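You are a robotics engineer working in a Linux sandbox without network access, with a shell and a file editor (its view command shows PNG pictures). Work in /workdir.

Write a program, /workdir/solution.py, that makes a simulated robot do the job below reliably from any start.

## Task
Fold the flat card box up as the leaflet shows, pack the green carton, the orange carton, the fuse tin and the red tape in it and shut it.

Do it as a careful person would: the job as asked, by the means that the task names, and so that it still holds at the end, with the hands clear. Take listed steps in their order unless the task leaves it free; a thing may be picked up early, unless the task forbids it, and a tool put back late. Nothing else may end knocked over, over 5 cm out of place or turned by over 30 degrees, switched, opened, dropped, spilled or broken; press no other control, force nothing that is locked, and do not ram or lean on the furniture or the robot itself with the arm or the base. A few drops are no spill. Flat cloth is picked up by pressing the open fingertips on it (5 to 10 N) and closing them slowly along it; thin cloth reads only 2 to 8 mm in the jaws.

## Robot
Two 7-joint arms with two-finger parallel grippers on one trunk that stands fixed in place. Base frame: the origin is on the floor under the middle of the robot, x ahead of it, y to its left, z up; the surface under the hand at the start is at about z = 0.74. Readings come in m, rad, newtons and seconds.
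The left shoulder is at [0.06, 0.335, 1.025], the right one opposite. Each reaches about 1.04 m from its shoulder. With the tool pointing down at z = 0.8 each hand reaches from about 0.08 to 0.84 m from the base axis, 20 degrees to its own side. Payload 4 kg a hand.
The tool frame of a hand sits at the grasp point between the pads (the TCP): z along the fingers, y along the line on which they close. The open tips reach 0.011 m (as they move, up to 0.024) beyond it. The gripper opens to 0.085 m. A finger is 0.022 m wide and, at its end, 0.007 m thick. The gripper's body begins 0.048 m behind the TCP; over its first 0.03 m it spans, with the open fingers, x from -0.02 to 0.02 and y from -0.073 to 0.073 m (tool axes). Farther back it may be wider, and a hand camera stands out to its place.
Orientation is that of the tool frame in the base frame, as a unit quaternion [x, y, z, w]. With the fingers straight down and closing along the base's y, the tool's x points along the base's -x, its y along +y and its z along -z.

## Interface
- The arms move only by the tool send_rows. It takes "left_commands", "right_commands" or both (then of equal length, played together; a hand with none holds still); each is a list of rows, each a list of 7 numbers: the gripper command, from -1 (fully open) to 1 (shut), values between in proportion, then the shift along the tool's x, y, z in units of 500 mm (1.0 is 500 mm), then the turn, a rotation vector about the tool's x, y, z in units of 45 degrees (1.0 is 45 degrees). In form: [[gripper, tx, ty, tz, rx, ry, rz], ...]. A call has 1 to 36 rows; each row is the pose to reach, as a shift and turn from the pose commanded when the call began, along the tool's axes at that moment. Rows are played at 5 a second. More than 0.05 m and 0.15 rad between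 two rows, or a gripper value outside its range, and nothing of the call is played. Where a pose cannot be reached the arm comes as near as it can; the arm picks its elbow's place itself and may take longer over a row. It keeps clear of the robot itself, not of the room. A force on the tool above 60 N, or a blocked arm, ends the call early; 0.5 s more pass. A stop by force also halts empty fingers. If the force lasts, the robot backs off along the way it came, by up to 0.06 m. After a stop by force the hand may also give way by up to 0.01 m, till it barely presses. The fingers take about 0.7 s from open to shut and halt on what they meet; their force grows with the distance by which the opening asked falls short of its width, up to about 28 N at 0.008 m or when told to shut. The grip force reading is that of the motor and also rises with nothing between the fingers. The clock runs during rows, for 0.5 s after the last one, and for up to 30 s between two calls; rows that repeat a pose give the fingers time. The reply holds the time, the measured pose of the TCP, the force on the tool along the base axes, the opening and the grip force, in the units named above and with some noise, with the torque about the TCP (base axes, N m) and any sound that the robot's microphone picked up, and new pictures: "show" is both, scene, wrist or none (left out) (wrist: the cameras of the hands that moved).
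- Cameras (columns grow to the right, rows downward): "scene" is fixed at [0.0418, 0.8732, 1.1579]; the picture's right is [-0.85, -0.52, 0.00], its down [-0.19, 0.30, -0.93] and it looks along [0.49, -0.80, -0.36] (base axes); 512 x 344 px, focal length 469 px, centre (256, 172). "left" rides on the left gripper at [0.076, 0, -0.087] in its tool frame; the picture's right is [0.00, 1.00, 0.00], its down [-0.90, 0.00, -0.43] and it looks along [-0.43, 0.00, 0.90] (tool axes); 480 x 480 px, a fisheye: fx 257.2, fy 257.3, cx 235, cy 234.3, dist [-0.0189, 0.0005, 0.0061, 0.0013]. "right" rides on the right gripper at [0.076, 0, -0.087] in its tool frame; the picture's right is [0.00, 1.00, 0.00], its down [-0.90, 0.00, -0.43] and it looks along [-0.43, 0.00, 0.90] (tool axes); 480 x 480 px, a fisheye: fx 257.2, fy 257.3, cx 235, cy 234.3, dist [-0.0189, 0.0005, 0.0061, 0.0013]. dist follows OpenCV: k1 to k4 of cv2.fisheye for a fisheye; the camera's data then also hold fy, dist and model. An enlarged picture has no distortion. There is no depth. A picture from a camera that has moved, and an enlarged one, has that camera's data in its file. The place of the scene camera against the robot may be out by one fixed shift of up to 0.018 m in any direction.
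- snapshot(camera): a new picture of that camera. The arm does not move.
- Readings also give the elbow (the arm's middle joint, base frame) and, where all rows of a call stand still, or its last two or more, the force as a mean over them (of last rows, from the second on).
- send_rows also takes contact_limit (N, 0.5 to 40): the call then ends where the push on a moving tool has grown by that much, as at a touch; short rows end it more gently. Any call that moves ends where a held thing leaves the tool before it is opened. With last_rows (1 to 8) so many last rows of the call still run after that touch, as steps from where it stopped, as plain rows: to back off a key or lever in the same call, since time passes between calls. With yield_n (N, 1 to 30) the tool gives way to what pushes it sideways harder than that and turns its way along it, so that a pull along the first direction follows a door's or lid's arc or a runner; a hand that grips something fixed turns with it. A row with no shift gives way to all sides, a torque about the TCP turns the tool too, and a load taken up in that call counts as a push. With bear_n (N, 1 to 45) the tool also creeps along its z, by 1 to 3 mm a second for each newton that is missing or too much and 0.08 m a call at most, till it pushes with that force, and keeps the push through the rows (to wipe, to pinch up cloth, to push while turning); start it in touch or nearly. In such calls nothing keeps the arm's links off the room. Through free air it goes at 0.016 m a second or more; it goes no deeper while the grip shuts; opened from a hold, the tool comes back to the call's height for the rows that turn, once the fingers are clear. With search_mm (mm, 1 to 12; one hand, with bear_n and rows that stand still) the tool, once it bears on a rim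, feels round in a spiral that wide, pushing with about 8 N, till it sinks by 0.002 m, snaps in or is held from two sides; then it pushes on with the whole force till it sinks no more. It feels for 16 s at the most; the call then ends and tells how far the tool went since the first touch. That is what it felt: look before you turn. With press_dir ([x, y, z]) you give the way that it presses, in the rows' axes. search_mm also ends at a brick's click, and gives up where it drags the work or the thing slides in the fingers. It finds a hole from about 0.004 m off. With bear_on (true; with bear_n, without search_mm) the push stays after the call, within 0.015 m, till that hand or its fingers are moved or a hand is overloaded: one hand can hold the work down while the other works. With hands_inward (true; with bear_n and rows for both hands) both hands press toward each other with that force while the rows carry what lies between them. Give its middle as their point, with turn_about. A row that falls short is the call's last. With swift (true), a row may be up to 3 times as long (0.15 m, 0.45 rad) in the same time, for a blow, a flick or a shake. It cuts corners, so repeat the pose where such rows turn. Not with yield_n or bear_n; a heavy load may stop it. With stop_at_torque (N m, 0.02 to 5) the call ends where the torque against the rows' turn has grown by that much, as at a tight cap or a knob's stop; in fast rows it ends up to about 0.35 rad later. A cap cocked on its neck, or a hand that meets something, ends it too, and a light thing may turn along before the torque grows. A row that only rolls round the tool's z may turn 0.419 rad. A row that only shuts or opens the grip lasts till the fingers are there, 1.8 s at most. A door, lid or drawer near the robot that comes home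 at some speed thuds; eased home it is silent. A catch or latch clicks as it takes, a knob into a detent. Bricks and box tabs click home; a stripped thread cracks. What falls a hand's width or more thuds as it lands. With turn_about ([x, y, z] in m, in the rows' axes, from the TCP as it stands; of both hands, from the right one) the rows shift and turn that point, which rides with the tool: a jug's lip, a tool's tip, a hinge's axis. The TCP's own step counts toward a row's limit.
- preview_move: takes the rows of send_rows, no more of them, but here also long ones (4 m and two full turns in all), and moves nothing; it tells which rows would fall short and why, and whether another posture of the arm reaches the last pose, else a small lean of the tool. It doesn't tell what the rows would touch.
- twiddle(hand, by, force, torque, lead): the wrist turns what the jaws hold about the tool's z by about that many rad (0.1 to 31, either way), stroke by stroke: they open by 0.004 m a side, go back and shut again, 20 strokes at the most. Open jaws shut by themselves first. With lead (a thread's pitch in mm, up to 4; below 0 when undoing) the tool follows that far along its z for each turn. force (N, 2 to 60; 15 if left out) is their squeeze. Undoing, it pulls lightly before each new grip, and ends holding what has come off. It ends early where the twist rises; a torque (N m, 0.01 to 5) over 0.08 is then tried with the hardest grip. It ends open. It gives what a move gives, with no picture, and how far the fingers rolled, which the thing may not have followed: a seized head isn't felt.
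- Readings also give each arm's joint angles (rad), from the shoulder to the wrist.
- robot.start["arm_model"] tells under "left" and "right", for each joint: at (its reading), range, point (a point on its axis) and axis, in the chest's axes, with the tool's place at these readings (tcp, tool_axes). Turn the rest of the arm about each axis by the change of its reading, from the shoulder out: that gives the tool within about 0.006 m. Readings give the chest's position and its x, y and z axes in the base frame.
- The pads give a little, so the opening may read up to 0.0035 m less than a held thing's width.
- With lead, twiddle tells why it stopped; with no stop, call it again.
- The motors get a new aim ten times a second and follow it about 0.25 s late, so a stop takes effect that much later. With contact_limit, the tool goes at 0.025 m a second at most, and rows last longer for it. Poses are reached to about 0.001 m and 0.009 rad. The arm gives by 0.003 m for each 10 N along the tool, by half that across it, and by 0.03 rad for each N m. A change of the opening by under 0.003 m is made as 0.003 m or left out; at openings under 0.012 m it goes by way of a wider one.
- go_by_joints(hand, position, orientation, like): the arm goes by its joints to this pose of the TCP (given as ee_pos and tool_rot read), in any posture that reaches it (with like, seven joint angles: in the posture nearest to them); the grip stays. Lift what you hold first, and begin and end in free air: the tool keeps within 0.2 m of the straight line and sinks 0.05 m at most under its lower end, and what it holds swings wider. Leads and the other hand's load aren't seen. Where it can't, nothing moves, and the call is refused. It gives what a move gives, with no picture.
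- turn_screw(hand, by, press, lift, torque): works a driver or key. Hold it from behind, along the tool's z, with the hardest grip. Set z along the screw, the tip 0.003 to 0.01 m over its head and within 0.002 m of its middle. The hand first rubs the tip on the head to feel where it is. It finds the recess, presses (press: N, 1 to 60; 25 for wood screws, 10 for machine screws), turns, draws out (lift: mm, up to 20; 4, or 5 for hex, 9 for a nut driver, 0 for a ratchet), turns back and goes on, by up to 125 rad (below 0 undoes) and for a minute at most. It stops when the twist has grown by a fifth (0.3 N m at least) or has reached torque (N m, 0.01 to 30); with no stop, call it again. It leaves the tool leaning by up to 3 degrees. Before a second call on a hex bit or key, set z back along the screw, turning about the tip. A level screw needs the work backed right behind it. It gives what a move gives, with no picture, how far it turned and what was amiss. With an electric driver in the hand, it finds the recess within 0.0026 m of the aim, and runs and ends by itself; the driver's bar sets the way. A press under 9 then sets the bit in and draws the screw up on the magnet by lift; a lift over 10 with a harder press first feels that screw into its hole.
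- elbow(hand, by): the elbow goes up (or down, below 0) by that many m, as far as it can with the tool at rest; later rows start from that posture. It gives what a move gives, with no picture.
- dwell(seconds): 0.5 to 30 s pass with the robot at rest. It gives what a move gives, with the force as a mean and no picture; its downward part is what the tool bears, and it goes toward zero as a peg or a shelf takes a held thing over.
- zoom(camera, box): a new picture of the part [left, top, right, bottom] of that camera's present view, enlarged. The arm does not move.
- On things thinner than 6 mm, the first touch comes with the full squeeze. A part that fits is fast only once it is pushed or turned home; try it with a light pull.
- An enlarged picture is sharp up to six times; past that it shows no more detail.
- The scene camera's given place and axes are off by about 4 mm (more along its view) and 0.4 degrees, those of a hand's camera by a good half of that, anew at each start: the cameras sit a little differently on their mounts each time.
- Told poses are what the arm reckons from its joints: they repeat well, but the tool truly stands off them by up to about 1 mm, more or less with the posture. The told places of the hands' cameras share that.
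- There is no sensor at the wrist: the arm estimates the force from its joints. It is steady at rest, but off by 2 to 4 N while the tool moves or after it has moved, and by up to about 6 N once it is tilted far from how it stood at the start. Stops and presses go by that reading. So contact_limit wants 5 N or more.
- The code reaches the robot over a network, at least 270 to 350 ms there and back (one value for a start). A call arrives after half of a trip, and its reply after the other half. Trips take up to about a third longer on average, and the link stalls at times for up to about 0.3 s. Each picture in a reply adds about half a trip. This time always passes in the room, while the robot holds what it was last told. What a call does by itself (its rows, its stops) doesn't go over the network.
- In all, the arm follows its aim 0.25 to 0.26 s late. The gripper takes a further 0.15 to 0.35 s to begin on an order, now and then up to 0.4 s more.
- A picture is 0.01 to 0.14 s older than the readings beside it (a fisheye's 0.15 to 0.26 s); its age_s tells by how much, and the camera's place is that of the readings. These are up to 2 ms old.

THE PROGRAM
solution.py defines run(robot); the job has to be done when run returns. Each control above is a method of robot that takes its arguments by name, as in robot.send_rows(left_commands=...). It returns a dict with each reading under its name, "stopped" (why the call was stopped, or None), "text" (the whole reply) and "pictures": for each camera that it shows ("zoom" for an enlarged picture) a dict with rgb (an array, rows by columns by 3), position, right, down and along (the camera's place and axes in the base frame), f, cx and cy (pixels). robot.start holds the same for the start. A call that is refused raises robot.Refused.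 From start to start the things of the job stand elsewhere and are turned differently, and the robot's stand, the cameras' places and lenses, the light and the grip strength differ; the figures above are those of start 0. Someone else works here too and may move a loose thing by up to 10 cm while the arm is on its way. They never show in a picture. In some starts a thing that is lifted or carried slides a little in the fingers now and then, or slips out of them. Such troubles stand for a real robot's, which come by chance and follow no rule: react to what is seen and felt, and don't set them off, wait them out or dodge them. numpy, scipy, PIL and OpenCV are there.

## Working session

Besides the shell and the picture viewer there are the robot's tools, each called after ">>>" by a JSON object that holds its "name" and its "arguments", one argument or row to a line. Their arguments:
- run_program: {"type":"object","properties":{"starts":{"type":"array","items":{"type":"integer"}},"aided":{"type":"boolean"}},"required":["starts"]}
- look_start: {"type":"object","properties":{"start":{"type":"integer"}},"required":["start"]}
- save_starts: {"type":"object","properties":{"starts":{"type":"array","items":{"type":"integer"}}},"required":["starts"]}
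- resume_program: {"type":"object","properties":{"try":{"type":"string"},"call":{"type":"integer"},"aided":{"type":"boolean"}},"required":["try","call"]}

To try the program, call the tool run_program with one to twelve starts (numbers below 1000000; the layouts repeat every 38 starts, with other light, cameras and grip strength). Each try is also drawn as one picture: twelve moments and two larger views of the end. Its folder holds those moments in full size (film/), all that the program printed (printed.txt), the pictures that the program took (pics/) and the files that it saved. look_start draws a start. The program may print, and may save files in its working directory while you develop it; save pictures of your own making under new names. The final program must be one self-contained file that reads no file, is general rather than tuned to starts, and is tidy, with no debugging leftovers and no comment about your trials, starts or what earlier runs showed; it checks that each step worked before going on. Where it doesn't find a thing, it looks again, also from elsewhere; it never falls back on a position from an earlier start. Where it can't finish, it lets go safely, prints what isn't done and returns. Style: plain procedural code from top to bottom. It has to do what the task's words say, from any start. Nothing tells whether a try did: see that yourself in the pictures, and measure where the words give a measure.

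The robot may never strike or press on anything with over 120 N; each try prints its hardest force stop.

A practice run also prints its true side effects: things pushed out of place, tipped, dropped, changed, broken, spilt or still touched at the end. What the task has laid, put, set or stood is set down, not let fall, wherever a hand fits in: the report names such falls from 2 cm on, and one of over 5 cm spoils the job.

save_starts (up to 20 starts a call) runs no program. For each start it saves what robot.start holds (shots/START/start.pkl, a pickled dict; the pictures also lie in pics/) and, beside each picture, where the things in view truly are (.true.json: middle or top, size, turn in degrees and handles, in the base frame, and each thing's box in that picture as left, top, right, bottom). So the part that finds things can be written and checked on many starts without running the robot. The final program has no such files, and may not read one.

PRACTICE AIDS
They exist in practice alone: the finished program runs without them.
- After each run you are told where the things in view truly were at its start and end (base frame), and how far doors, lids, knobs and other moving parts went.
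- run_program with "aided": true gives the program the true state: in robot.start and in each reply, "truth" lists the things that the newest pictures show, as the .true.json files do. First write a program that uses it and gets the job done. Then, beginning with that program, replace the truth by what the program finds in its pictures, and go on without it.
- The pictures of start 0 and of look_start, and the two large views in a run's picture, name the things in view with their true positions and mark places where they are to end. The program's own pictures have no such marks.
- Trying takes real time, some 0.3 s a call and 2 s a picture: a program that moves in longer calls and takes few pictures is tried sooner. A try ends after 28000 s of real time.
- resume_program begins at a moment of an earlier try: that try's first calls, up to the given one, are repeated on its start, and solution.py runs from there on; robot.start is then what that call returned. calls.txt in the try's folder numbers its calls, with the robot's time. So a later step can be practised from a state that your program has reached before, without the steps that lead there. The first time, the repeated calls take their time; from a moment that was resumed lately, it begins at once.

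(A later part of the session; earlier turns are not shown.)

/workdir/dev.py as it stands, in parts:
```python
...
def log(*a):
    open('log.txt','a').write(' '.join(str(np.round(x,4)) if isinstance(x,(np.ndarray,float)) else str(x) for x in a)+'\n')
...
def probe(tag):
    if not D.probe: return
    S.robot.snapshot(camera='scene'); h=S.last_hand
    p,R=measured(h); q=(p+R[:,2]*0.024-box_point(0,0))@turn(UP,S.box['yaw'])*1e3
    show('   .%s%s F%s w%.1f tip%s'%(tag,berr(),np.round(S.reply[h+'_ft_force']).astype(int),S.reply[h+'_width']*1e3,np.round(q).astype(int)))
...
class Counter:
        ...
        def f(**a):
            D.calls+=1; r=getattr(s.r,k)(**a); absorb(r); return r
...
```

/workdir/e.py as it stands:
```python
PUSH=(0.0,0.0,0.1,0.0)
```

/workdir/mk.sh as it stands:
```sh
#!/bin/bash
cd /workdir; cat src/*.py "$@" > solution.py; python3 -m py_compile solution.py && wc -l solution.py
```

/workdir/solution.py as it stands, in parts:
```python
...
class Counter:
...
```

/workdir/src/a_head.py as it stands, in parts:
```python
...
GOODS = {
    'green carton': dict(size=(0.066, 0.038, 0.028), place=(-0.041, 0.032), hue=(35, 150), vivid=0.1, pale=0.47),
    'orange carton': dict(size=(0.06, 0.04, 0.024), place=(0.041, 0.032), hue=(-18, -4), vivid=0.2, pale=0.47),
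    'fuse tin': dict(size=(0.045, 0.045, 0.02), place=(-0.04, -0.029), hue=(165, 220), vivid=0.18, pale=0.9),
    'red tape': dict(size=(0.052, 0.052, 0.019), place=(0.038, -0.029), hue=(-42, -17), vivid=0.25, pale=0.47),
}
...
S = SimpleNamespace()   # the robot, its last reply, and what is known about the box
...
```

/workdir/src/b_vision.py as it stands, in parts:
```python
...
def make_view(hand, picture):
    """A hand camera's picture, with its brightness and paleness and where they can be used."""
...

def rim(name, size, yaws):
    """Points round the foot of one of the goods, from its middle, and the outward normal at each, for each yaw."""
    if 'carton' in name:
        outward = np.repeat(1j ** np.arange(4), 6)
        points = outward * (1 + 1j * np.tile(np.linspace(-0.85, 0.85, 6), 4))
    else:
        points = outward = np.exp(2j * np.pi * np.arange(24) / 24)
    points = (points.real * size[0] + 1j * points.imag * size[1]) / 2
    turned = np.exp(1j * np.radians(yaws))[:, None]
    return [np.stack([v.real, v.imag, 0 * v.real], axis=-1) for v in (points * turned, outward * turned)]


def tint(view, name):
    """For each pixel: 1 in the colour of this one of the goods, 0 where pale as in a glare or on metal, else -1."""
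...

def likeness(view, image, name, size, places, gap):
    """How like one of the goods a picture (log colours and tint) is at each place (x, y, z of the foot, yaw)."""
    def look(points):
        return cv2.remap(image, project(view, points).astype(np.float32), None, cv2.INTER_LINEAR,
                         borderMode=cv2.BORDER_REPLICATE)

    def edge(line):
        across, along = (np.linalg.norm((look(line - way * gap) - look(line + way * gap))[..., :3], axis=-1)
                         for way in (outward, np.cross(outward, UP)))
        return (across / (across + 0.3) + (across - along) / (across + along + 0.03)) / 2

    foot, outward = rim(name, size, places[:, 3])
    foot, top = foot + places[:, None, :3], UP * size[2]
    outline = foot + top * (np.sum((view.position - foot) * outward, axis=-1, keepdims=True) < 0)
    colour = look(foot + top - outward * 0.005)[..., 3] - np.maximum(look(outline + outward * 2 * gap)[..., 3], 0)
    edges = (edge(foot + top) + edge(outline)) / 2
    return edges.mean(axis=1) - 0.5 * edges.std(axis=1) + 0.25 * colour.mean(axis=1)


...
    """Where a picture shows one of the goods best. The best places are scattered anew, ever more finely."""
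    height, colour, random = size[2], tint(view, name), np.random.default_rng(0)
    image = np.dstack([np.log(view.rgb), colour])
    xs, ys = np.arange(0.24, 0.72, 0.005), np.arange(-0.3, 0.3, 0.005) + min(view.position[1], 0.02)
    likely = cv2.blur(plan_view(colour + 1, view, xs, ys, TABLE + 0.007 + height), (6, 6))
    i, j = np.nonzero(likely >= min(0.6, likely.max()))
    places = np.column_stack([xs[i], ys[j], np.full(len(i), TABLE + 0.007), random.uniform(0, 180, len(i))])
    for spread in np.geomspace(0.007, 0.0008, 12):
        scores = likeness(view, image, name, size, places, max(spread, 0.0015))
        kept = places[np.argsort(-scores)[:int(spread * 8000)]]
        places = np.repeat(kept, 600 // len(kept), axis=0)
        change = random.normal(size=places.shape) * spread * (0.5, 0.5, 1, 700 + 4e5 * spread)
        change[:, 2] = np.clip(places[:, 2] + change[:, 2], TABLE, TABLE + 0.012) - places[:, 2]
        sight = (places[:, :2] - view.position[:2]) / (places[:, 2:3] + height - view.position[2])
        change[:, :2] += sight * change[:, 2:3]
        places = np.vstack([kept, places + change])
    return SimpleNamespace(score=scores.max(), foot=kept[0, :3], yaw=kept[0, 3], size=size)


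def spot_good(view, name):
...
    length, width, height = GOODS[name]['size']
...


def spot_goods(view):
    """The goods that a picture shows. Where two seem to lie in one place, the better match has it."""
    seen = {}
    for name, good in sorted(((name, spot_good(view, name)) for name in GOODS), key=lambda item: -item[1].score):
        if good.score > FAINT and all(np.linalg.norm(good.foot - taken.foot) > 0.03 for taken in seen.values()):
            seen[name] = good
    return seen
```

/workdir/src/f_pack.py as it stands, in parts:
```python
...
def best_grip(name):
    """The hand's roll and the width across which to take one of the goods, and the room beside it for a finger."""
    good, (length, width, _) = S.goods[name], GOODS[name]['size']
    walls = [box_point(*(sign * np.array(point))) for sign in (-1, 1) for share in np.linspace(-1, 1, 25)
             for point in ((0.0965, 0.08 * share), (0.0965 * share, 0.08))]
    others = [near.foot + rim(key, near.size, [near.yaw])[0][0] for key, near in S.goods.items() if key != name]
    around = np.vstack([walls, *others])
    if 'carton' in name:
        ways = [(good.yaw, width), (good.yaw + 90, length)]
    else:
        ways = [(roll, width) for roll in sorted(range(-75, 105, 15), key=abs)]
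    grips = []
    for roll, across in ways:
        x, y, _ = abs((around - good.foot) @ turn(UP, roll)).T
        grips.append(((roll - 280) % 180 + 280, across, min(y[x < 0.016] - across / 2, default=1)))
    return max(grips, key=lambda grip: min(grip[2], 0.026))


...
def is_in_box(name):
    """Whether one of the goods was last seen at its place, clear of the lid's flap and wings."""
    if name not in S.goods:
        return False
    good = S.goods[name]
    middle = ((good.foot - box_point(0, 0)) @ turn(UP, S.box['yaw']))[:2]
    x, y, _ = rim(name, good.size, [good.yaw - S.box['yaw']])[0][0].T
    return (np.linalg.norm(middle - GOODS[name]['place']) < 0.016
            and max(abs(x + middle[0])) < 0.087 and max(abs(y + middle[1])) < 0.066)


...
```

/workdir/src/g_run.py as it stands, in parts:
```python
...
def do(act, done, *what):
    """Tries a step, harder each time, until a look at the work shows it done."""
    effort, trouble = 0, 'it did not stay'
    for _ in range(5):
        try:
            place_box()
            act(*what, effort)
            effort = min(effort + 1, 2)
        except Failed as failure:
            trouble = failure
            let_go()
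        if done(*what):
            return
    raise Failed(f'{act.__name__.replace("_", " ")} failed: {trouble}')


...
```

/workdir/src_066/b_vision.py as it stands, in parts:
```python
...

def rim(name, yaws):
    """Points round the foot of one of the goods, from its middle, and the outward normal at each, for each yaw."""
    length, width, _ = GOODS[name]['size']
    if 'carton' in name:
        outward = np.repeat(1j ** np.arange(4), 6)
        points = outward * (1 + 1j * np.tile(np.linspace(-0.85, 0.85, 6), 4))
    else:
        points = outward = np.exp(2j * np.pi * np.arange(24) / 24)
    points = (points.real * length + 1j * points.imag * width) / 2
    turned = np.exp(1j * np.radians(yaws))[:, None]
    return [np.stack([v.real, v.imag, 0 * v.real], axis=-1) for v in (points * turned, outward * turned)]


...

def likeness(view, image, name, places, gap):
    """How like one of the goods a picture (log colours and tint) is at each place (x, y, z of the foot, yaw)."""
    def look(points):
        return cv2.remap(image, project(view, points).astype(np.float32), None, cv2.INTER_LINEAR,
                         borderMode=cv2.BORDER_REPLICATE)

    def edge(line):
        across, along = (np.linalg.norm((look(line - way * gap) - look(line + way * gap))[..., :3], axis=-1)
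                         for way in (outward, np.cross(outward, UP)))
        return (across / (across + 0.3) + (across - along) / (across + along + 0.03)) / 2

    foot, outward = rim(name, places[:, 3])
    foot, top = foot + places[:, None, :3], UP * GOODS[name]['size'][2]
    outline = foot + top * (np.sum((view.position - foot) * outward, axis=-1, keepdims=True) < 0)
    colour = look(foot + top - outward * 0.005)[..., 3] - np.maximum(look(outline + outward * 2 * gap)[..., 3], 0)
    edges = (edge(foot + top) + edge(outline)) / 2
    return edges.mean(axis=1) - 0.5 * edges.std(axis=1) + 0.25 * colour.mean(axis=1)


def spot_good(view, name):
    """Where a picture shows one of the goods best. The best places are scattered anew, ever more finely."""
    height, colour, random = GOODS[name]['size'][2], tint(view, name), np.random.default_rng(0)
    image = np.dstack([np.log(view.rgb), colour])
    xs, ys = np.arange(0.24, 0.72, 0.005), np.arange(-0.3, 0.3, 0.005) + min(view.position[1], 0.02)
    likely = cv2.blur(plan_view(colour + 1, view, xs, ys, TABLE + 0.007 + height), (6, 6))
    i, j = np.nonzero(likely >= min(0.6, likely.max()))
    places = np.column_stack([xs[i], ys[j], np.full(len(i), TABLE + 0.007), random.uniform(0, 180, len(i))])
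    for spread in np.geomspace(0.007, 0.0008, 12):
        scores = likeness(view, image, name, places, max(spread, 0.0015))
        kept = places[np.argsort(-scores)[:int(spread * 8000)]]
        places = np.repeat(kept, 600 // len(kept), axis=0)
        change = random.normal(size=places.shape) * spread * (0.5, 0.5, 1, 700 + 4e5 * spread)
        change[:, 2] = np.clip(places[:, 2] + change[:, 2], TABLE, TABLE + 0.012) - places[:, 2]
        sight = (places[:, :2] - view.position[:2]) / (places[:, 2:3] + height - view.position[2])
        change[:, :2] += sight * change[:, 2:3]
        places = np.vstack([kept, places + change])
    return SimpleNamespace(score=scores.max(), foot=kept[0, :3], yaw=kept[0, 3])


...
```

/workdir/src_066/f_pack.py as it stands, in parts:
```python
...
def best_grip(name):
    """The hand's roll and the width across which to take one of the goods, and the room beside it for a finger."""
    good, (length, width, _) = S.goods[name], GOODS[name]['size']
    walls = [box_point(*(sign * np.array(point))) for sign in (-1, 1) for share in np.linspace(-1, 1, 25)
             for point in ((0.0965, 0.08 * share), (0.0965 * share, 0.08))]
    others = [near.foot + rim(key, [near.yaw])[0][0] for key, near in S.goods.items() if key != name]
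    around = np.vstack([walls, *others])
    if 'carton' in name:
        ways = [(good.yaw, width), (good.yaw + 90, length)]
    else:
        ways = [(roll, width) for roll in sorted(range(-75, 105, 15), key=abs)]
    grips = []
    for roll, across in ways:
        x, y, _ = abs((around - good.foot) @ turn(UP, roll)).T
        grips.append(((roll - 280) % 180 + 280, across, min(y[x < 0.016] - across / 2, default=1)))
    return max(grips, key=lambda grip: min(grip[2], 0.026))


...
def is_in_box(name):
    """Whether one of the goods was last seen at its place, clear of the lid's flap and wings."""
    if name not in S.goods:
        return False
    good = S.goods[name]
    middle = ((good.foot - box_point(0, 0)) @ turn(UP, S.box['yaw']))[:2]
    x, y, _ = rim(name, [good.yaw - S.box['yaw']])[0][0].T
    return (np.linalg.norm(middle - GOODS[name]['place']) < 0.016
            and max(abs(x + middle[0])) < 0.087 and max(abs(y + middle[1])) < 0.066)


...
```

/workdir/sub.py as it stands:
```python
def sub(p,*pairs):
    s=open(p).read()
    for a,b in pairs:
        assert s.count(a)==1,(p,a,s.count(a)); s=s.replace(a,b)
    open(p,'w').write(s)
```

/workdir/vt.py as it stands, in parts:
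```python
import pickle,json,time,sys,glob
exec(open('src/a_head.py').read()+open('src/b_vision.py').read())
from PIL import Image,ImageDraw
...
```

```bash
cd /workdir
python3 - <<'E'
from sub import sub
sub('src/b_vision.py',
('''def rim(name, yaws):
    """Points round the foot of one of the goods, from its middle, and the outward normal at each, for each yaw."""
    length, width, _ = GOODS[name]['size']
''','''def rim(name, size, yaws):
    """Points round the foot of one of the goods, from its middle, and the outward normal at each, for each yaw."""
'''),
("(points.real * length + 1j * points.imag * width) / 2","(points.real * size[0] + 1j * points.imag * size[1]) / 2"),
("def likeness(view, image, name, places, gap):","def likeness(view, image, name, size, places, gap):"),
("rim(name, places[:, 3])","rim(name, size, places[:, 3])"),
("UP * GOODS[name]['size'][2]","UP * size[2]"),
("def spot_good(view, name):","def match_good(view, name, size):"),
("GOODS[name]['size'][2], tint(view, name)","size[2], tint(view, name)"),
("likeness(view, image, name, places, max","likeness(view, image, name, size, places, max"),
('''foot=kept[0, :3], yaw=kept[0, 3])
''','''foot=kept[0, :3], yaw=kept[0, 3], size=size)


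def spot_good(view, name):
    """The best match for one of the goods; a carton that matches poorly may have fallen on its side."""
    length, width, height = GOODS[name]['size']
    matches = [match_good(view, name, (length, width, height))]
    if 'carton' in name and matches[0].score < 0.75:
        matches.append(match_good(view, name, (length, height, width)))
    return max(matches, key=lambda good: good.score)
'''))
sub('src/f_pack.py',("rim(key, [near.yaw])","rim(key, near.size, [near.yaw])"),("rim(name, [good.yaw - S.box['yaw']])","rim(name, good.size, [good.yaw - S.box['yaw']])"))
E
cat > t22.py <<'E'
import pickle,sys,glob,numpy as np
from multiprocessing import Pool
exec(''.join(open('src/'+f).read() for f in ('a_head.py','b_vision.py')))
def one(f):
    d=pickle.load(open(f,'rb')); S.mount_error=d['mount']; v=make_view(d['hand'],d['pic']); o=[]
    for k in ('green carton','orange carton'):
        t=d['T'].get(k)
        if not t: continue
        l,w,h=GOODS[k]['size']; r=[]
        for size in ((l,w,h),(l,h,w)):
            g=match_good(v,k,size); r+=[g.score,np.linalg.norm(g.foot[:2]-t['centre'][:2])*1e3,abs((g.yaw-t['yaw']+90)%180-90)]
        o.append((f[5:],k[0],k in d['seen'],t['tilt'],*r))
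    return o
if __name__=='__main__':
    F=[]
    for d in sum((glob.glob('runs/'+a+'*') for a in sys.argv[1:]),[]):
        F+=['%s/look%03d.pkl'%(d,int(n)) for n in re.findall(r'goods(\d+)',open(d+'/log.txt').read()) if 0<int(n)<70]
    pickle.dump(sum(Pool(2).map(one,sorted(set(F))),[]),open('t22.pkl','wb'))
E
time python3 t22.py 067 062 066 063
python3 - <<'E'
import pickle,numpy as np
O=pickle.load(open('t22.pkl','rb')); print(len(O))
side=[o for o in O if o[2] and 80<o[3]<100]
print('on side, in view:',len(side))
for o in side[::3]: print(o[0][:22],o[1],np.round(o[4:],2))
print('upright where the side shape would win:')
for o in O:
    if not 80<o[3]<100 and o[4]<.75 and o[7]>max(o[4],.5): print(o[0][:22],o[1],o[2],o[3],np.round(o[4:],2))
E
```

```text
724
on side, in view: 121
062_start12/look010.pk g [0.47 3.11 0.46 0.86 0.46 0.1 ]
062_start12/look013.pk g [2.6000e-01 3.4705e+02 6.8700e+01 2.3000e-01 3.2333e+02 6.6120e+01]
062_start12/look015.pk g [0.69 3.68 0.7  0.97 2.12 0.71]
062_start12/look016.pk o [0.39 7.88 2.58 0.87 0.92 0.34]
062_start12/look018.pk g [2.4000e-01 2.4923e+02 2.0590e+01 2.2000e-01 2.4867e+02 2.0650e+01]
062_start12/look019.pk o [0.62 4.9  1.07 0.86 1.3  0.88]
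062_start12/look021.pk g [1.7000e-01 3.7428e+02 2.2060e+01 2.2000e-01 2.8262e+02 6.8160e+01]
062_start12/look022.pk o [3.4000e-01 3.6923e+02 6.6040e+01 2.7000e-01 2.9611e+02 8.2880e+01]
062_start12/look024.pk g [2.6000e-01 3.5968e+02 6.7980e+01 3.1000e-01 3.5016e+02 6.7390e+01]
062_start12/look025.pk o [ 0.29  3.65 14.94  0.5   2.54  0.35]
067_start12/look016.pk o [0.32 7.   8.42 0.84 1.18 0.24]
067_start12/look019.pk o [0.63 1.56 0.19 0.91 1.53 0.3 ]
067_start12/look022.pk o [ 0.4   6.8  33.07  0.55  1.88  0.89]
067_start12/look025.pk o [ 0.26  3.32 12.34  0.39  8.35 13.77]
067_start12/look028.pk o [ 0.27  3.25  7.75  0.39  9.49 11.9 ]
067_start12/look031.pk o [0.34 8.57 1.12 0.89 1.82 1.15]
067_start12/look034.pk o [0.32 8.66 2.52 0.95 0.29 0.32]
067_start12/look037.pk o [1.8000e-01 3.6821e+02 2.3510e+01 5.6000e-01 2.9300e+00 4.0000e-02]
067_start12/look040.pk o [ 0.6  11.96  8.95  0.57 29.62  7.24]
067_start12/look043.pk o [4.3000e-01 5.1909e+02 2.4300e+00 3.7000e-01 5.2258e+02 2.8700e+00]
067_start12/look046.pk o [1.8000e-01 2.6866e+02 2.5040e+01 1.7000e-01 2.4812e+02 6.8920e+01]
067_start12/look049.pk o [ 0.29  3.    7.8   0.38  9.07 13.34]
067_start12/look052.pk o [0.34 6.58 0.27 0.88 1.44 1.01]
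067_start12/look055.pk o [0.31 8.3  3.47 0.88 0.5  0.08]
067_start12/look058.pk o [4.3000e-01 5.2024e+02 1.3200e+00 4.2000e-01 5.2295e+02 2.2500e+00]
067_start12/look061.pk o [2.0000e-01 2.5650e+02 7.0910e+01 1.9000e-01 2.4692e+02 7.0260e+01]
067_start12/look064.pk o [2.7000e-01 2.9600e+00 3.4400e+00 4.4000e-01 5.1817e+02 1.9300e+00]
067_start12/look067.pk o [0.34 8.36 2.35 0.88 1.44 0.58]
067_start17/look014.pk o [0.42 5.08 1.68 0.84 0.7  0.33]
067_start17/look017.pk o [2.4000e-01 2.9807e+02 1.5190e+01 3.3000e-01 2.9288e+02 1.0040e+01]
067_start17/look020.pk o [0.41 1.74 1.4  0.83 1.11 0.42]
067_start17/look023.pk o [ 0.38  4.03 18.47  0.47 10.   22.99]
067_start17/look026.pk o [0.51 4.56 6.25 0.83 1.98 0.12]
067_start17/look029.pk o [2.1000e-01 2.2099e+02 2.9300e+00 2.5000e-01 2.1608e+02 5.9000e-01]
067_start17/look032.pk o [1.7000e-01 2.3358e+02 2.9000e-01 4.7000e-01 4.6419e+02 3.7000e-01]
067_start17/look035.pk o [  0.52 417.12   8.38   0.94 420.03   1.5 ]
067_start17/look038.pk o [  0.68 410.85   2.46   0.63 400.55   3.26]
067_start17/look041.pk o [2.9000e-01 4.1686e+02 4.8360e+01 9.4000e-01 4.2030e+02 1.4400e+00]
067_start17/look044.pk o [  0.55 415.58   5.75   0.94 419.67   1.64]
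067_start17/look047.pk o [  0.53 415.61   7.13   0.93 419.71   1.78]
067_start17/look050.pk o [0.52 4.82 2.37 0.93 0.61 0.3 ]
upright where the side shape would win:
063_start18/look039.pk o True 0 [2.9000e-01 3.6515e+02 8.0190e+01 5.1000e-01 3.6803e+02 8.2810e+01]
063_start24/look037.pk o True 0 [2.6000e-01 3.1459e+02 4.4700e+01 5.0000e-01 3.1879e+02 3.9660e+01]
063_start27/look037.pk o True 0 [2.5000e-01 2.5180e+02 7.1290e+01 5.0000e-01 2.5768e+02 6.9600e+01]
066_start34/look042.pk o True 0 [2.6000e-01 4.5274e+02 7.8980e+01 5.2000e-01 4.5611e+02 7.8120e+01]
real	3m23.515s
user	6m22.234s
sys	0m6.690s
```

```bash
cd /workdir; ./mk.sh dev.py e.py x8.py
cat > final.sh <<'E'
#!/bin/bash
cd /workdir; cat src/*.py | grep -v "^ *probe(" > solution.py; python3 -m py_compile solution.py && wc -l solution.py; awk 'length>120{print "long",NR}' solution.py
E
chmod +x final.sh
```

```text
1479 solution.py
```

>>> {"name": "run_program", "arguments": {
  "starts": [12],
  "aided": true
}}

```text
start 12: the program ran to its end; ended at 438 s after 166 calls; force stops 0; side effects: none; picture: runs/068_start12/film.png
truly, at the start (base frame, m): flat card box middle [0.401, 0.157, 0.741], turned -83.0 degrees; green carton middle [0.338, -0.29, 0.765], turned -155.0 degrees; flat card box inside top [0.402, 0.157, 0.743], turned -83.0 degrees; orange carton middle [0.302, -0.214, 0.763], turned -155.0 degrees; fuse tin middle [0.443, -0.241, 0.761], turned 115.0 degrees; red tape middle [0.408, -0.165, 0.76], turned 115.0 degrees; small goods board middle [0.376, -0.226, 0.745], turned 115.0 degrees; flat card box right side middle [0.416, 0.039, 0.741], turned to 0.0 degrees (shut 90.0, open 0.0); flat card box right back ear middle [0.518, 0.052, 0.741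], turned to 0.0 degrees (shut 90.0, open 0.0); flat card box back wall middle [0.504, 0.17, 0.741], turned to -0.0 degrees (shut 90.0, open 0.0); flat card box right front ear middle [0.31, 0.025, 0.741], turned to -0.0 degrees (shut 90.0, open 0.0); flat card box front wall middle [0.297, 0.144, 0.741], turned to -0.0 degrees (shut 90.0, open 0.0); flat card box right lid wing middle [0.619, 0.075, 0.741], turned to 0.0 degrees (shut 90.0, open 0.0); flat card box lid middle [0.602, 0.183, 0.741], turned to 0.0 degrees (shut 90.0, open 0.0); flat card box wall top middle [0.271, 0.141, 0.741], turned to -0.0 degrees (shut 90.0, open 0.0); flat card box left side middle [0.386, 0.275, 0.741], turned to 0.0 degrees (shut 90.0, open 0.0)
truly, at the end (base frame, m): flat card box middle [0.401, 0.157, 0.741], turned -83.0 degrees; green carton middle [0.38, 0.188, 0.757], turned 0.0 degrees; flat card box inside top [0.402, 0.157, 0.743], turned -83.0 degrees; orange carton middle [0.463, 0.187, 0.763], turned 0.0 degrees; fuse tin middle [0.381, 0.126, 0.753], turned -129.0 degrees; red tape middle [0.458, 0.128, 0.752], turned -134.0 degrees; flat card box back wall middle [0.504, 0.17, 0.742], turned to 0.0 degrees (shut 90.0, open 0.0); flat card box left side middle [0.386, 0.275, 0.742], turned to 0.0 degrees (shut 90.0, open 0.0); flat card box left back ear middle [0.488, 0.288, 0.742], turned to 0.0 degrees (shut 90.0, open 0.0); flat card box front wall middle [0.297, 0.144, 0.742], turned to 0.0 degrees (shut 90.0, open 0.0); flat card box right side middle [0.416, 0.039, 0.742], turned to 0.0 degrees (shut 90.0, open 0.0); flat card box wall top middle [0.272, 0.141, 0.742], turned to -0.0 degrees (shut 90.0, open 0.0); flat card box left front ear middle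 [0.28, 0.262, 0.742], turned to 0.0 degrees (shut 90.0, open 0.0); flat card box right back ear middle [0.518, 0.052, 0.742], turned to 0.0 degrees (shut 90.0, open 0.0); flat card box inner wall middle [0.246, 0.137, 0.742], turned to -0.0 degrees (shut 90.0, open 0.0); flat card box lid middle [0.602, 0.183, 0.742], turned to -0.0 degrees (shut 90.0, open 0.0)
truly, parts that move: flat card box right side turns from 90 (shut) to 0 (open) degrees: 0 at the start, 0 to 0 on the way, 0 at the end; flat card box right back ear turns from 90 (shut) to 0 (open) degrees: 0 at the start, 0 to 0 on the way, 0 at the end; flat card box back wall turns from 90 (shut) to 0 (open) degrees: -0 at the start, -0 to -0 on the way, 0 at the end; flat card box right front ear turns from 90 (shut) to 0 (open) degrees: -0 at the start, -0 to -0 on the way, 0 at the end; flat card box front wall turns from 90 (shut) to 0 (open) degrees: -0 at the start, -0 to -0 on the way, 0 at the end; flat card box right lid wing turns from 90 (shut) to 0 (open) degrees: 0 at the start, 0 to 0 on the way, 0 at the end; flat card box lid turns from 90 (shut) to 0 (open) degrees: 0 at the start, 0 to 0 on the way, -0 at the end; flat card box wall top turns from 90 (shut) to 0 (open) degrees: -0 at the start, -0 to -0 on the way, -0 at the end
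The box is folded, packed and shut.
```

```bash
cd /workdir; sed -n '/^pack/,$p' runs/068_start12/log.txt | sed 's/ [A-Z]-tilt[0-9]*//g' | cut -c1-200 | head -36
```

```text
pack green carton call 89
  goods25 R0.89(-6,56,-48) O0.42(-11,11,12;12)
  goods26 R0.44(-7,59,-43)
  goods27 G0.82(-2,0,0;0) O0.61(-1,-2,0;-0)
  goods28 G0.92(-0,0,0;-1)
   touch 1.4 F 1.0 w60.0 f0
   took  w37.6 f9 roll 311
   touch 1.2 F 0.4 w37.6 f9
  goods29 G0.84(-259,592,0;49)
pack orange carton call 110
  goods30 R0.91(-6,56,-48) G0.89(-257,592,1;47)
  goods31 G0.76(-259,593,0;48) R0.43(-7,57,-48)
  goods32 O0.58(-1,-2,0;-0)
  goods33 O0.86(-2,-1,0;-1) R0.85(-4,56,-48) F0.76(-2,-1,0)
  goods34 O0.91(-1,-0,0;-0) F0.71(0,-1,0)
   touch 1.6 F 0.4 w62.1 f0
   took  w24.0 f10 roll 4
   touch 1.3 F 0.2 w23.6 f10
  goods35 O0.98(-196,447,0;-4) G0.86(-259,592,0;47)
pack fuse tin call 134
  goods36 F0.73(-0,-0,0)
   touch 1.4 F 1.2 w67.2 f0
   took  w44.9 f16 roll 360
   touch 1.2 F 0.2 w44.9 f16
  goods37 O0.98(-196,447,0;-5) G0.83(-258,592,0;47) F0.78(-249,306,0)
pack red tape call 149
  goods38 R0.90(-5,55,-48) G0.89(-257,591,1;48) O0.80(-193,433,0;-3) F0.76(-246,307,0)
  goods39 R0.91(-4,56,-48) G0.63(-261,597,0;50)
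   touch 3.9 F 3.5 w65.3 f2
   took  w50.3 f18 roll 360
   touch 1.7 F -0.5 w50.3 f18
  goods40 O0.99(-1,1,-3;-0) R0.89(-1,0,-3) G0.84(-3,1,-3;-0) F0.77(-3,1,-3)
END [('green carton', [0.38, 0.188, 0.757], 0), ('orange carton', [0.463, 0.187, 0.763], 90), ('fuse tin', [0.381, 0.126, 0.753], 180), ('red tape', [0.458, 0.128, 0.752], 180)] 0.42 0.1567
shut_lid call 166
end 
```

```bash
cd /workdir; sed -i 's/    for _ in range(5):\n        try/X/' src/g_run.py; python3 - <<'E'
from sub import sub
sub('src/g_run.py',("    for _ in range(5):\n        try:","    for _ in range(6):\n        try:"))
E
./final.sh; rm -rf src_final; cp -r src src_final; python3 -m pyflakes solution.py 2>&1 | head; grep -n "probe\|truth\|open(\|pickle\|log(\|print(\|start [0-9]\|trial[s ]" solution.py | cut -c1-150; python3 - <<'E'
import ast,re,collections
src=open('solution.py').read(); t=ast.parse(src)
loads=collections.Counter(n.id for n in ast.walk(t) if isinstance(n,ast.Name) and isinstance(n.ctx,ast.Load))
print('unused top-level:',[n.name for n in t.body if isinstance(n,(ast.FunctionDef,ast.ClassDef)) and not loads[n.name]],
 [x.id for n in t.body if isinstance(n,ast.Assign) for x in ast.walk(n.targets[0]) if isinstance(x,ast.Name) and not loads[x.id]])
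import builtins
top={n.name for n in t.body if isinstance(n,(ast.FunctionDef,ast.ClassDef))}|{x.id for n in t.body if not isinstance(n,(ast.FunctionDef,ast.ClassDef)) for x in ast.walk(n) if isinstance(x,ast.Name) and isinstance(x.ctx,ast.Store)}|{a.asname or a.name for n in t.body if isinstance(n,(ast.Import,ast.ImportFrom)) for a in n.names}|set(dir(builtins))
for f in t.body:
    if isinstance(f,ast.FunctionDef):
        L={n.id for n in ast.walk(f) if isinstance(n,ast.Name) and isinstance(n.ctx,ast.Load)}
        St={n.id for n in ast.walk(f) if isinstance(n,ast.Name) and isinstance(n.ctx,ast.Store)}|{a.arg for a in ast.walk(f) if isinstance(a,ast.arg)}|{n.name for n in ast.walk(f) if isinstance(n,(ast.FunctionDef,ast.ExceptHandler)) and n is not f and n.name}
        if St-L-{'_'}: print(f.name,'unused',St-L-{'_'})
        if L-St-top: print(f.name,'UNDEFINED',L-St-top)
E
```

```text
1341 solution.py
python3.13: No module named pyflakes
161:        layers=[np.log(rgb[..., 1]), 1.6 * np.log(rgb[..., 2] / rgb[..., 0])])
266:        trial = apply(values)
425:    image = np.dstack([np.log(view.rgb), colour])
1338:        print('The box is folded, packed and shut.')
1341:        print(f'Not done: {", ".join(undone)} ({trouble}).')
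unused top-level: ['run'] []
roll_to unused {'grip'}
ears_in unused {'top'}
raise_back unused {'effort'}
pack unused {'effort'}
```

>>> {"name": "run_program", "arguments": {
  "starts": [139,198,316,451,572,675,770,871,993,1157,1542,2281],
  "aided": false
}}

```text
start 139: the program ran to its end; ended at 853 s after 354 calls; force stops 0; side effects: none; picture: runs/069_start139/film.png
truly, at the start (base frame, m): flat card box middle [0.42, 0.044, 0.741], turned -116.0 degrees; green carton middle [0.282, -0.284, 0.765], turned 175.0 degrees; flat card box inside top [0.422, 0.044, 0.743], turned -116.0 degrees; orange carton middle [0.289, -0.201, 0.763], turned 175.0 degrees; fuse tin middle [0.399, -0.294, 0.761], turned 85.0 degrees; red tape middle [0.406, -0.21, 0.76], turned 85.0 degrees; flat card box left side middle [0.472, 0.152, 0.741], turned to 0.0 degrees (shut 90.0, open 0.0); flat card box back wall middle [0.514, -0.001, 0.741], turned to -0.0 degrees (shut 90.0, open 0.0); flat card box left back ear middle [0.565, 0.107, 0.741], turned to 0.0 degrees (shut 90.0, open 0.0); flat card box front wall middle [0.326, 0.089, 0.741], turned to -0.0 degrees (shut 90.0, open 0.0); flat card box left front ear middle [0.376, 0.198, 0.741], turned to -0.0 degrees (shut 90.0, open 0.0); flat card box wall top middle [0.303, 0.101, 0.741], turned to -0.0 degrees (shut 90.0, open 0.0); flat card box right side middle [0.369, -0.063, 0.741], turned to 0.0 degrees (shut 90.0, open 0.0); flat card box inner wall middle [0.28, 0.112, 0.741], turned to 0.0 degrees (shut 90.0, open 0.0); small goods board middle [0.347, -0.247, 0.745], turned 85.0 degrees; flat card box right back ear middle [0.462, -0.108, 0.741], turned to 0.0 degrees (shut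 90.0, open 0.0)
truly, at the end (base frame, m): flat card box middle [0.509, 0.029, 0.741], turned 2.0 degrees; flat card box inside top [0.509, 0.03, 0.743], turned 2.0 degrees; flat card box wall top middle [0.513, -0.05, 0.786], turned to 93.1 degrees (shut 90.0, open 0.0); flat card box lid flap middle [0.512, -0.042, 0.769], turned to 87.0 degrees (shut 90.0, open 0.0); flat card box front wall middle [0.513, -0.053, 0.764], turned to 89.4 degrees (shut 90.0, open 0.0); flat card box inner wall middle [0.512, -0.046, 0.764], turned to 86.0 degrees (shut 90.0, open 0.0); flat card box lid middle [0.509, 0.036, 0.787], turned to 92.4 degrees (shut 90.0, open 0.0); flat card box right lid wing middle [0.599, 0.036, 0.77], turned to 97.5 degrees (shut 90.0, open 0.0); flat card box left lid wing middle [0.419, 0.029, 0.77], turned to 96.8 degrees (shut 90.0, open 0.0); flat card box right side middle [0.606, 0.033, 0.764], turned to 89.5 degrees (shut 90.0, open 0.0); flat card box left side middle [0.413, 0.025, 0.764], turned to 89.5 degrees (shut 90.0, open 0.0); flat card box back wall middle [0.506, 0.111, 0.764], turned to 87.2 degrees (shut 90.0, open 0.0); flat card box right back ear middle [0.577, 0.11, 0.764], turned to 89.4 degrees (shut 90.0, open 0.0); flat card box left back ear middle [0.435, 0.104, 0.764], turned to 89.4 degrees (shut 90.0, open 0.0); small goods board middle [0.347, -0.247, 0.745], turned 85.0 degrees; box leaflet middle [0.874, 0.172, 0.873], turned -83.0 degrees
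truly, parts that move: flat card box left side turns from 90 (shut) to 0 (open) degrees: 0 at the start, 0 to 160.7 on the way, 89.5 at the end; flat card box back wall turns from 90 (shut) to 0 (open) degrees: -0 at the start, -0.3 to 90.7 on the way, 87.2 at the end; flat card box left back ear turns from 90 (shut) to 0 (open) degrees: 0 at the start, -78.2 to 172 on the way, 89.4 at the end; flat card box front wall turns from 90 (shut) to 0 (open) degrees: -0 at the start, -0 to 90.6 on the way, 89.4 at the end; flat card box left front ear turns from 90 (shut) to 0 (open) degrees: -0 at the start, -78.2 to 164.1 on the way, 89.6 at the end; flat card box wall top turns from 90 (shut) to 0 (open) degrees: -0 at the start, -0 to 117.7 on the way, 93.1 at the end; flat card box right side turns from 90 (shut) to 0 (open) degrees: 0 at the start, 0 to 160.3 on the way, 89.5 at the end; flat card box inner wall turns from 90 (shut) to 0 (open) degrees: 0 at the start, 0 to 109.9 on the way, 86 at the end
The box is folded, packed and shut.

start 198: the program ran to its end; ended at 918 s after 376 calls; force stops 0; side effects: none; picture: runs/069_start198/film.png
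truly, at the start (base frame, m): flat card box middle [0.524, 0.063, 0.741], turned -93.0 degrees; green carton middle [0.407, -0.323, 0.765], turned -88.0 degrees; flat card box inside top [0.525, 0.063, 0.743], turned -93.0 degrees; orange carton middle [0.323, -0.325, 0.763], turned -88.0 degrees; fuse tin middle [0.403, -0.206, 0.761], turned -178.0 degrees; red tape middle [0.319, -0.208, 0.76], turned -178.0 degrees; flat card box inner wall middle [0.368, 0.07, 0.741], turned to 0.0 degrees (shut 90.0, open 0.0); flat card box wall top middle [0.394, 0.069, 0.741], turned to -0.0 degrees (shut 90.0, open 0.0); flat card box front wall middle [0.419, 0.068, 0.741], turned to -0.0 degrees (shut 90.0, open 0.0); flat card box right front ear middle [0.411, -0.051, 0.741], turned to -0.0 degrees (shut 90.0, open 0.0); small goods board middle [0.363, -0.262, 0.745], turned -178.0 degrees; flat card box right side middle [0.518, -0.056, 0.741], turned to 0.0 degrees (shut 90.0, open 0.0); flat card box left front ear middle [0.422, 0.187, 0.741], turned to -0.0 degrees (shut 90.0, open 0.0); flat card box left side middle [0.529, 0.182, 0.741], turned to 0.0 degrees (shut 90.0, open 0.0); flat card box back wall middle [0.628, 0.058, 0.741], turned to -0.0 degrees (shut 90.0, open 0.0); flat card box right back ear middle [0.622, -0.061, 0.741], turned to 0.0 degrees (shut 90.0, open 0.0)
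truly, at the end (base frame, m): flat card box middle [0.513, 0.027, 0.741], turned 1.0 degrees; flat card box inside top [0.513, 0.029, 0.743], turned 1.0 degrees; flat card box wall top middle [0.514, -0.052, 0.786], turned to 93.3 degrees (shut 90.0, open 0.0); flat card box front wall middle [0.514, -0.055, 0.764], turned to 89.4 degrees (shut 90.0, open 0.0); flat card box lid flap middle [0.513, -0.043, 0.767], turned to 86.4 degrees (shut 90.0, open 0.0); flat card box inner wall middle [0.514, -0.048, 0.764], turned to 85.8 degrees (shut 90.0, open 0.0); flat card box lid middle [0.513, 0.034, 0.786], turned to 93.1 degrees (shut 90.0, open 0.0); flat card box left lid wing middle [0.423, 0.03, 0.769], turned to 97.3 degrees (shut 90.0, open 0.0); flat card box right lid wing middle [0.602, 0.032, 0.769], turned to 98.1 degrees (shut 90.0, open 0.0); flat card box left side middle [0.416, 0.026, 0.764], turned to 89.6 degrees (shut 90.0, open 0.0); flat card box right side middle [0.609, 0.028, 0.764], turned to 89.6 degrees (shut 90.0, open 0.0); flat card box back wall middle [0.512, 0.11, 0.764], turned to 87.2 degrees (shut 90.0, open 0.0); flat card box left back ear middle [0.441, 0.105, 0.764], turned to 89.4 degrees (shut 90.0, open 0.0); flat card box right back ear middle [0.583, 0.106, 0.764], turned to 89.4 degrees (shut 90.0, open 0.0); small goods board middle [0.363, -0.262, 0.745], turned -178.0 degrees; blue t-shirt middle [0.653, 0.584, 0.786], its own corners (two of the hem, then the upper outer ends) [[0.611, 0.486, 0.742], [0.629, 0.518, 0.741], [0.692, 0.487, 0.77], [0.679, 0.488, 0.744]], the middle of its top edge [0.674, 0.643, 0.819], 12% lying open
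truly, parts that move: flat card box inner wall turns from 90 (shut) to 0 (open) degrees: 0 at the start, 0 to 109.8 on the way, 85.8 at the end; flat card box wall top turns from 90 (shut) to 0 (open) degrees: -0 at the start, -0 to 118.7 on the way, 93.3 at the end; flat card box front wall turns from 90 (shut) to 0 (open) degrees: -0 at the start, -0 to 90.6 on the way, 89.4 at the end; flat card box right front ear turns from 90 (shut) to 0 (open) degrees: -0 at the start, -76.8 to 163.8 on the way, 89.6 at the end; flat card box right side turns from 90 (shut) to 0 (open) degrees: 0 at the start, 0 to 160.4 on the way, 89.6 at the end; flat card box left front ear turns from 90 (shut) to 0 (open) degrees: -0 at the start, -78.9 to 165.9 on the way, 89.6 at the end; flat card box left side turns from 90 (shut) to 0 (open) degrees: 0 at the start, 0 to 161 on the way, 89.6 at the end; flat card box back wall turns from 90 (shut) to 0 (open) degrees: -0 at the start, -0.1 to 90.7 on the way, 87.2 at the end
The box is folded, packed and shut.

start 316: the program ran to its end; ended at 871 s after 354 calls; force stops 0; side effects: none; picture: runs/069_start316/film.png
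truly, at the start (base frame, m): flat card box middle [0.401, 0.157, 0.741], turned -83.0 degrees; green carton middle [0.337, -0.291, 0.765], turned -155.0 degrees; flat card box inside top [0.402, 0.157, 0.743], turned -83.0 degrees; orange carton middle [0.302, -0.215, 0.763], turned -155.0 degrees; fuse tin middle [0.443, -0.241, 0.761], turned 115.0 degrees; red tape middle [0.408, -0.165, 0.76], turned 115.0 degrees; flat card box right side middle [0.416, 0.039, 0.741], turned to 0.0 degrees (shut 90.0, open 0.0); flat card box right back ear middle [0.518, 0.052, 0.741], turned to 0.0 degrees (shut 90.0, open 0.0); flat card box back wall middle [0.504, 0.17, 0.741], turned to -0.0 degrees (shut 90.0, open 0.0); flat card box right front ear middle [0.31, 0.025, 0.741], turned to -0.0 degrees (shut 90.0, open 0.0); flat card box right lid wing middle [0.619, 0.074, 0.741], turned to 0.0 degrees (shut 90.0, open 0.0); flat card box front wall middle [0.297, 0.144, 0.741], turned to -0.0 degrees (shut 90.0, open 0.0); flat card box lid middle [0.602, 0.182, 0.741], turned to 0.0 degrees (shut 90.0, open 0.0); flat card box wall top middle [0.272, 0.14, 0.741], turned to -0.0 degrees (shut 90.0, open 0.0); flat card box inner wall middle [0.246, 0.137, 0.741], turned to 0.0 degrees (shut 90.0, open 0.0); flat card box left side middle [0.386, 0.275, 0.741], turned to 0.0 degrees (shut 90.0, open 0.0)
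truly, at the end (base frame, m): flat card box middle [0.507, 0.027, 0.741], turned 1.0 degrees; flat card box inside top [0.507, 0.029, 0.743], turned 1.0 degrees; flat card box wall top middle [0.508, -0.051, 0.786], turned to 93.3 degrees (shut 90.0, open 0.0); flat card box front wall middle [0.508, -0.055, 0.764], turned to 89.4 degrees (shut 90.0, open 0.0); flat card box lid flap middle [0.508, -0.043, 0.768], turned to 86.7 degrees (shut 90.0, open 0.0); flat card box inner wall middle [0.508, -0.047, 0.764], turned to 85.8 degrees (shut 90.0, open 0.0); flat card box lid middle [0.507, 0.034, 0.786], turned to 92.8 degrees (shut 90.0, open 0.0); flat card box right lid wing middle [0.596, 0.033, 0.769], turned to 97.8 degrees (shut 90.0, open 0.0); flat card box left lid wing middle [0.417, 0.03, 0.769], turned to 97.3 degrees (shut 90.0, open 0.0); flat card box left side middle [0.41, 0.026, 0.764], turned to 89.6 degrees (shut 90.0, open 0.0); flat card box right side middle [0.603, 0.029, 0.764], turned to 89.6 degrees (shut 90.0, open 0.0); flat card box back wall middle [0.505, 0.11, 0.764], turned to 87.2 degrees (shut 90.0, open 0.0); small goods board middle [0.376, -0.226, 0.745], turned 115.0 degrees; flat card box left back ear middle [0.434, 0.104, 0.764], turned to 89.4 degrees (shut 90.0, open 0.0); flat card box right back ear middle [0.577, 0.107, 0.764], turned to 89.4 degrees (shut 90.0, open 0.0); blue t-shirt middle [0.603, 0.634, 0.786], its own corners (two of the hem, then the upper outer ends) [[0.561, 0.536, 0.742], [0.579, 0.568, 0.741], [0.642, 0.537, 0.77], [0.629, 0.538, 0.744]], the middle of its top edge [0.624, 0.693, 0.819], 12% lying open
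truly, parts that move: flat card box right side turns from 90 (shut) to 0 (open) degrees: 0 at the start, 0 to 159.7 on the way, 89.6 at the end; flat card box right back ear turns from 90 (shut) to 0 (open) degrees: 0 at the start, -74 to 172 on the way, 89.4 at the end; flat card box back wall turns from 90 (shut) to 0 (open) degrees: -0 at the start, -0.4 to 90.8 on the way, 87.2 at the end; flat card box right front ear turns from 90 (shut) to 0 (open) degrees: -0 at the start, -74 to 163.7 on the way, 89.6 at the end; flat card box right lid wing turns from 90 (shut) to 0 (open) degrees: 0 at the start, 0 to 172 on the way, 97.8 at the end; flat card box front wall turns from 90 (shut) to 0 (open) degrees: -0 at the start, -0 to 90.7 on the way, 89.4 at the end; flat card box lid turns from 90 (shut) to 0 (open) degrees: 0 at the start, -0.9 to 92.8 on the way, 92.8 at the end; flat card box wall top turns from 90 (shut) to 0 (open) degrees: -0 at the start, -0 to 117 on the way, 93.3 at the end
The box is folded, packed and shut.

start 451: the program ran to its end; ended at 856 s after 357 calls; force stops 0; side effects: none; picture: runs/069_start451/film.png
truly, at the start (base frame, m): flat card box middle [0.509, 0.113, 0.741], turned -74.0 degrees; green carton middle [0.51, -0.263, 0.765], turned -65.0 degrees; flat card box inside top [0.511, 0.114, 0.743], turned -74.0 degrees; orange carton middle [0.433, -0.298, 0.763], turned -65.0 degrees; fuse tin middle [0.461, -0.156, 0.761], turned -155.0 degrees; red tape middle [0.384, -0.191, 0.76], turned -155.0 degrees; flat card box front wall middle [0.409, 0.084, 0.741], turned to -0.0 degrees (shut 90.0, open 0.0); flat card box wall top middle [0.384, 0.077, 0.741], turned to -0.0 degrees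 (shut 90.0, open 0.0); flat card box inner wall middle [0.36, 0.069, 0.741], turned to 0.0 degrees (shut 90.0, open 0.0); small goods board middle [0.446, -0.224, 0.745], turned -155.0 degrees; flat card box left front ear middle [0.373, 0.197, 0.741], turned to -0.0 degrees (shut 90.0, open 0.0); flat card box right front ear middle [0.44, -0.031, 0.741], turned to -0.0 degrees (shut 90.0, open 0.0); flat card box left side middle [0.475, 0.228, 0.741], turned to 0.0 degrees (shut 90.0, open 0.0); flat card box right side middle [0.543, -0.001, 0.741], turned to 0.0 degrees (shut 90.0, open 0.0); flat card box back wall middle [0.609, 0.143, 0.741], turned to -0.0 degrees (shut 90.0, open 0.0); flat card box left back ear middle [0.575, 0.257, 0.741], turned to 0.0 degrees (shut 90.0, open 0.0)
truly, at the end (base frame, m): flat card box middle [0.51, 0.04, 0.741], turned 1.0 degrees; flat card box inside top [0.51, 0.042, 0.743], turned 1.0 degrees; flat card box wall top middle [0.511, -0.038, 0.786], turned to 92.7 degrees (shut 90.0, open 0.0); flat card box lid flap middle [0.511, -0.03, 0.769], turned to 86.9 degrees (shut 90.0, open 0.0); flat card box front wall middle [0.511, -0.042, 0.764], turned to 89.4 degrees (shut 90.0, open 0.0); flat card box inner wall middle [0.511, -0.035, 0.764], turned to 86.4 degrees (shut 90.0, open 0.0); flat card box lid middle [0.51, 0.047, 0.787], turned to 92.5 degrees (shut 90.0, open 0.0); flat card box left lid wing middle [0.42, 0.043, 0.77], turned to 96.7 degrees (shut 90.0, open 0.0); flat card box right lid wing middle [0.6, 0.046, 0.77], turned to 97.4 degrees (shut 90.0, open 0.0); flat card box left side middle [0.413, 0.039, 0.764], turned to 89.5 degrees (shut 90.0, open 0.0); flat card box right side middle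 [0.607, 0.042, 0.764], turned to 89.5 degrees (shut 90.0, open 0.0); small goods board middle [0.446, -0.224, 0.745], turned -155.0 degrees; flat card box back wall middle [0.508, 0.123, 0.764], turned to 87.2 degrees (shut 90.0, open 0.0); flat card box left back ear middle [0.437, 0.117, 0.764], turned to 89.3 degrees (shut 90.0, open 0.0); flat card box right back ear middle [0.58, 0.12, 0.764], turned to 89.3 degrees (shut 90.0, open 0.0); blue t-shirt middle [0.702, 0.635, 0.786], its own corners (two of the hem, then the upper outer ends) [[0.66, 0.537, 0.742], [0.678, 0.568, 0.741], [0.742, 0.538, 0.77], [0.728, 0.539, 0.744]], the middle of its top edge [0.724, 0.693, 0.819], 12% lying open
truly, parts that move: flat card box front wall turns from 90 (shut) to 0 (open) degrees: -0 at the start, -0 to 90.6 on the way, 89.4 at the end; flat card box wall top turns from 90 (shut) to 0 (open) degrees: -0 at the start, -0 to 117.6 on the way, 92.7 at the end; flat card box inner wall turns from 90 (shut) to 0 (open) degrees: 0 at the start, 0 to 109.5 on the way, 86.4 at the end; flat card box left front ear turns from 90 (shut) to 0 (open) degrees: -0 at the start, -78 to 165.2 on the way, 89.6 at the end; flat card box right front ear turns from 90 (shut) to 0 (open) degrees: -0 at the start, -75.9 to 161.9 on the way, 89.6 at the end; flat card box left side turns from 90 (shut) to 0 (open) degrees: 0 at the start, 0 to 160.7 on the way, 89.5 at the end; flat card box right side turns from 90 (shut) to 0 (open) degrees: 0 at the start, 0 to 160.1 on the way, 89.5 at the end; flat card box back wall turns from 90 (shut) to 0 (open) degrees: -0 at the start, -0.2 to 90.8 on the way, 87.2 at the end
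The box is folded, packed and shut.

start 572: the program ran to its end; ended at 836 s after 353 calls; force stops 0; side effects: none; picture: runs/069_start572/film.png
truly, at the start (base frame, m): flat card box middle [0.487, 0.085, 0.741], turned 47.0 degrees; green carton middle [0.436, -0.253, 0.765], turned -55.0 degrees; flat card box inside top [0.486, 0.086, 0.743], turned 47.0 degrees; orange carton middle [0.367, -0.302, 0.763], turned -55.0 degrees; fuse tin middle [0.369, -0.158, 0.761], turned -145.0 degrees; red tape middle [0.3, -0.206, 0.76], turned -145.0 degrees; small goods board middle [0.366, -0.227, 0.745], turned -145.0 degrees; flat card box back wall middle [0.411, 0.156, 0.741], turned to -0.0 degrees (shut 90.0, open 0.0); flat card box left side middle [0.406, -0.002, 0.741], turned to 0.0 degrees (shut 90.0, open 0.0); flat card box left back ear middle [0.33, 0.069, 0.741], turned to 0.0 degrees (shut 90.0, open 0.0); flat card box front wall middle [0.563, 0.013, 0.741], turned to -0.0 degrees (shut 90.0, open 0.0); flat card box right side middle [0.569, 0.172, 0.741], turned to 0.0 degrees (shut 90.0, open 0.0); flat card box wall top middle [0.582, -0.004, 0.741], turned to -0.0 degrees (shut 90.0, open 0.0); flat card box left front ear middle [0.484, -0.075, 0.741], turned to -0.0 degrees (shut 90.0, open 0.0); flat card box right back ear middle [0.493, 0.242, 0.741], turned to 0.0 degrees (shut 90.0, open 0.0); flat card box inner wall middle [0.601, -0.022, 0.741], turned to 0.0 degrees (shut 90.0, open 0.0)
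truly, at the end (base frame, m): flat card box middle [0.51, 0.037, 0.741], turned 1.0 degrees; flat card box inside top [0.51, 0.039, 0.743], turned 1.0 degrees; fuse tin middle [0.471, 0.008, 0.753], turned -54.0 degrees; flat card box wall top middle [0.511, -0.041, 0.786], turned to 93.1 degrees (shut 90.0, open 0.0); flat card box front wall middle [0.511, -0.044, 0.764], turned to 89.4 degrees (shut 90.0, open 0.0); flat card box lid flap middle [0.511, -0.033, 0.769], turned to 86.8 degrees (shut 90.0, open 0.0); flat card box inner wall middle [0.511, -0.037, 0.764], turned to 86.0 degrees (shut 90.0, open 0.0); flat card box lid middle [0.51, 0.044, 0.787], turned to 92.7 degrees (shut 90.0, open 0.0); flat card box left lid wing middle [0.42, 0.04, 0.77], turned to 97.6 degrees (shut 90.0, open 0.0); flat card box right lid wing middle [0.6, 0.043, 0.77], turned to 97.8 degrees (shut 90.0, open 0.0); flat card box left side middle [0.413, 0.036, 0.764], turned to 89.5 degrees (shut 90.0, open 0.0); flat card box right side middle [0.607, 0.039, 0.764], turned to 89.5 degrees (shut 90.0, open 0.0); flat card box back wall middle [0.509, 0.12, 0.764], turned to 87.2 degrees (shut 90.0, open 0.0); flat card box left back ear middle [0.438, 0.115, 0.764], turned to 89.4 degrees (shut 90.0, open 0.0); flat card box right back ear middle [0.58, 0.117, 0.764], turned to 89.4 degrees (shut 90.0, open 0.0); small goods board middle [0.366, -0.227, 0.745], turned -145.0 degrees
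truly, parts that move: flat card box back wall turns from 90 (shut) to 0 (open) degrees: -0 at the start, -0.1 to 90.7 on the way, 87.2 at the end; flat card box left side turns from 90 (shut) to 0 (open) degrees: 0 at the start, 0 to 161.2 on the way, 89.5 at the end; flat card box left back ear turns from 90 (shut) to 0 (open) degrees: 0 at the start, -78.9 to 172 on the way, 89.4 at the end; flat card box front wall turns from 90 (shut) to 0 (open) degrees: -0 at the start, -0 to 90.6 on the way, 89.4 at the end; flat card box right side turns from 90 (shut) to 0 (open) degrees: 0 at the start, 0 to 160.2 on the way, 89.5 at the end; flat card box wall top turns from 90 (shut) to 0 (open) degrees: -0 at the start, -0 to 119.8 on the way, 93.1 at the end; flat card box left front ear turns from 90 (shut) to 0 (open) degrees: -0 at the start, -78.9 to 165.2 on the way, 89.6 at the end; flat card box right back ear turns from 90 (shut) to 0 (open) degrees: 0 at the start, -76.1 to 172 on the way, 89.4 at the end
The box is folded, packed and shut.

start 675: the program ran to its end; ended at 851 s after 355 calls; force stops 0; side effects: none; picture: runs/069_start675/film.png
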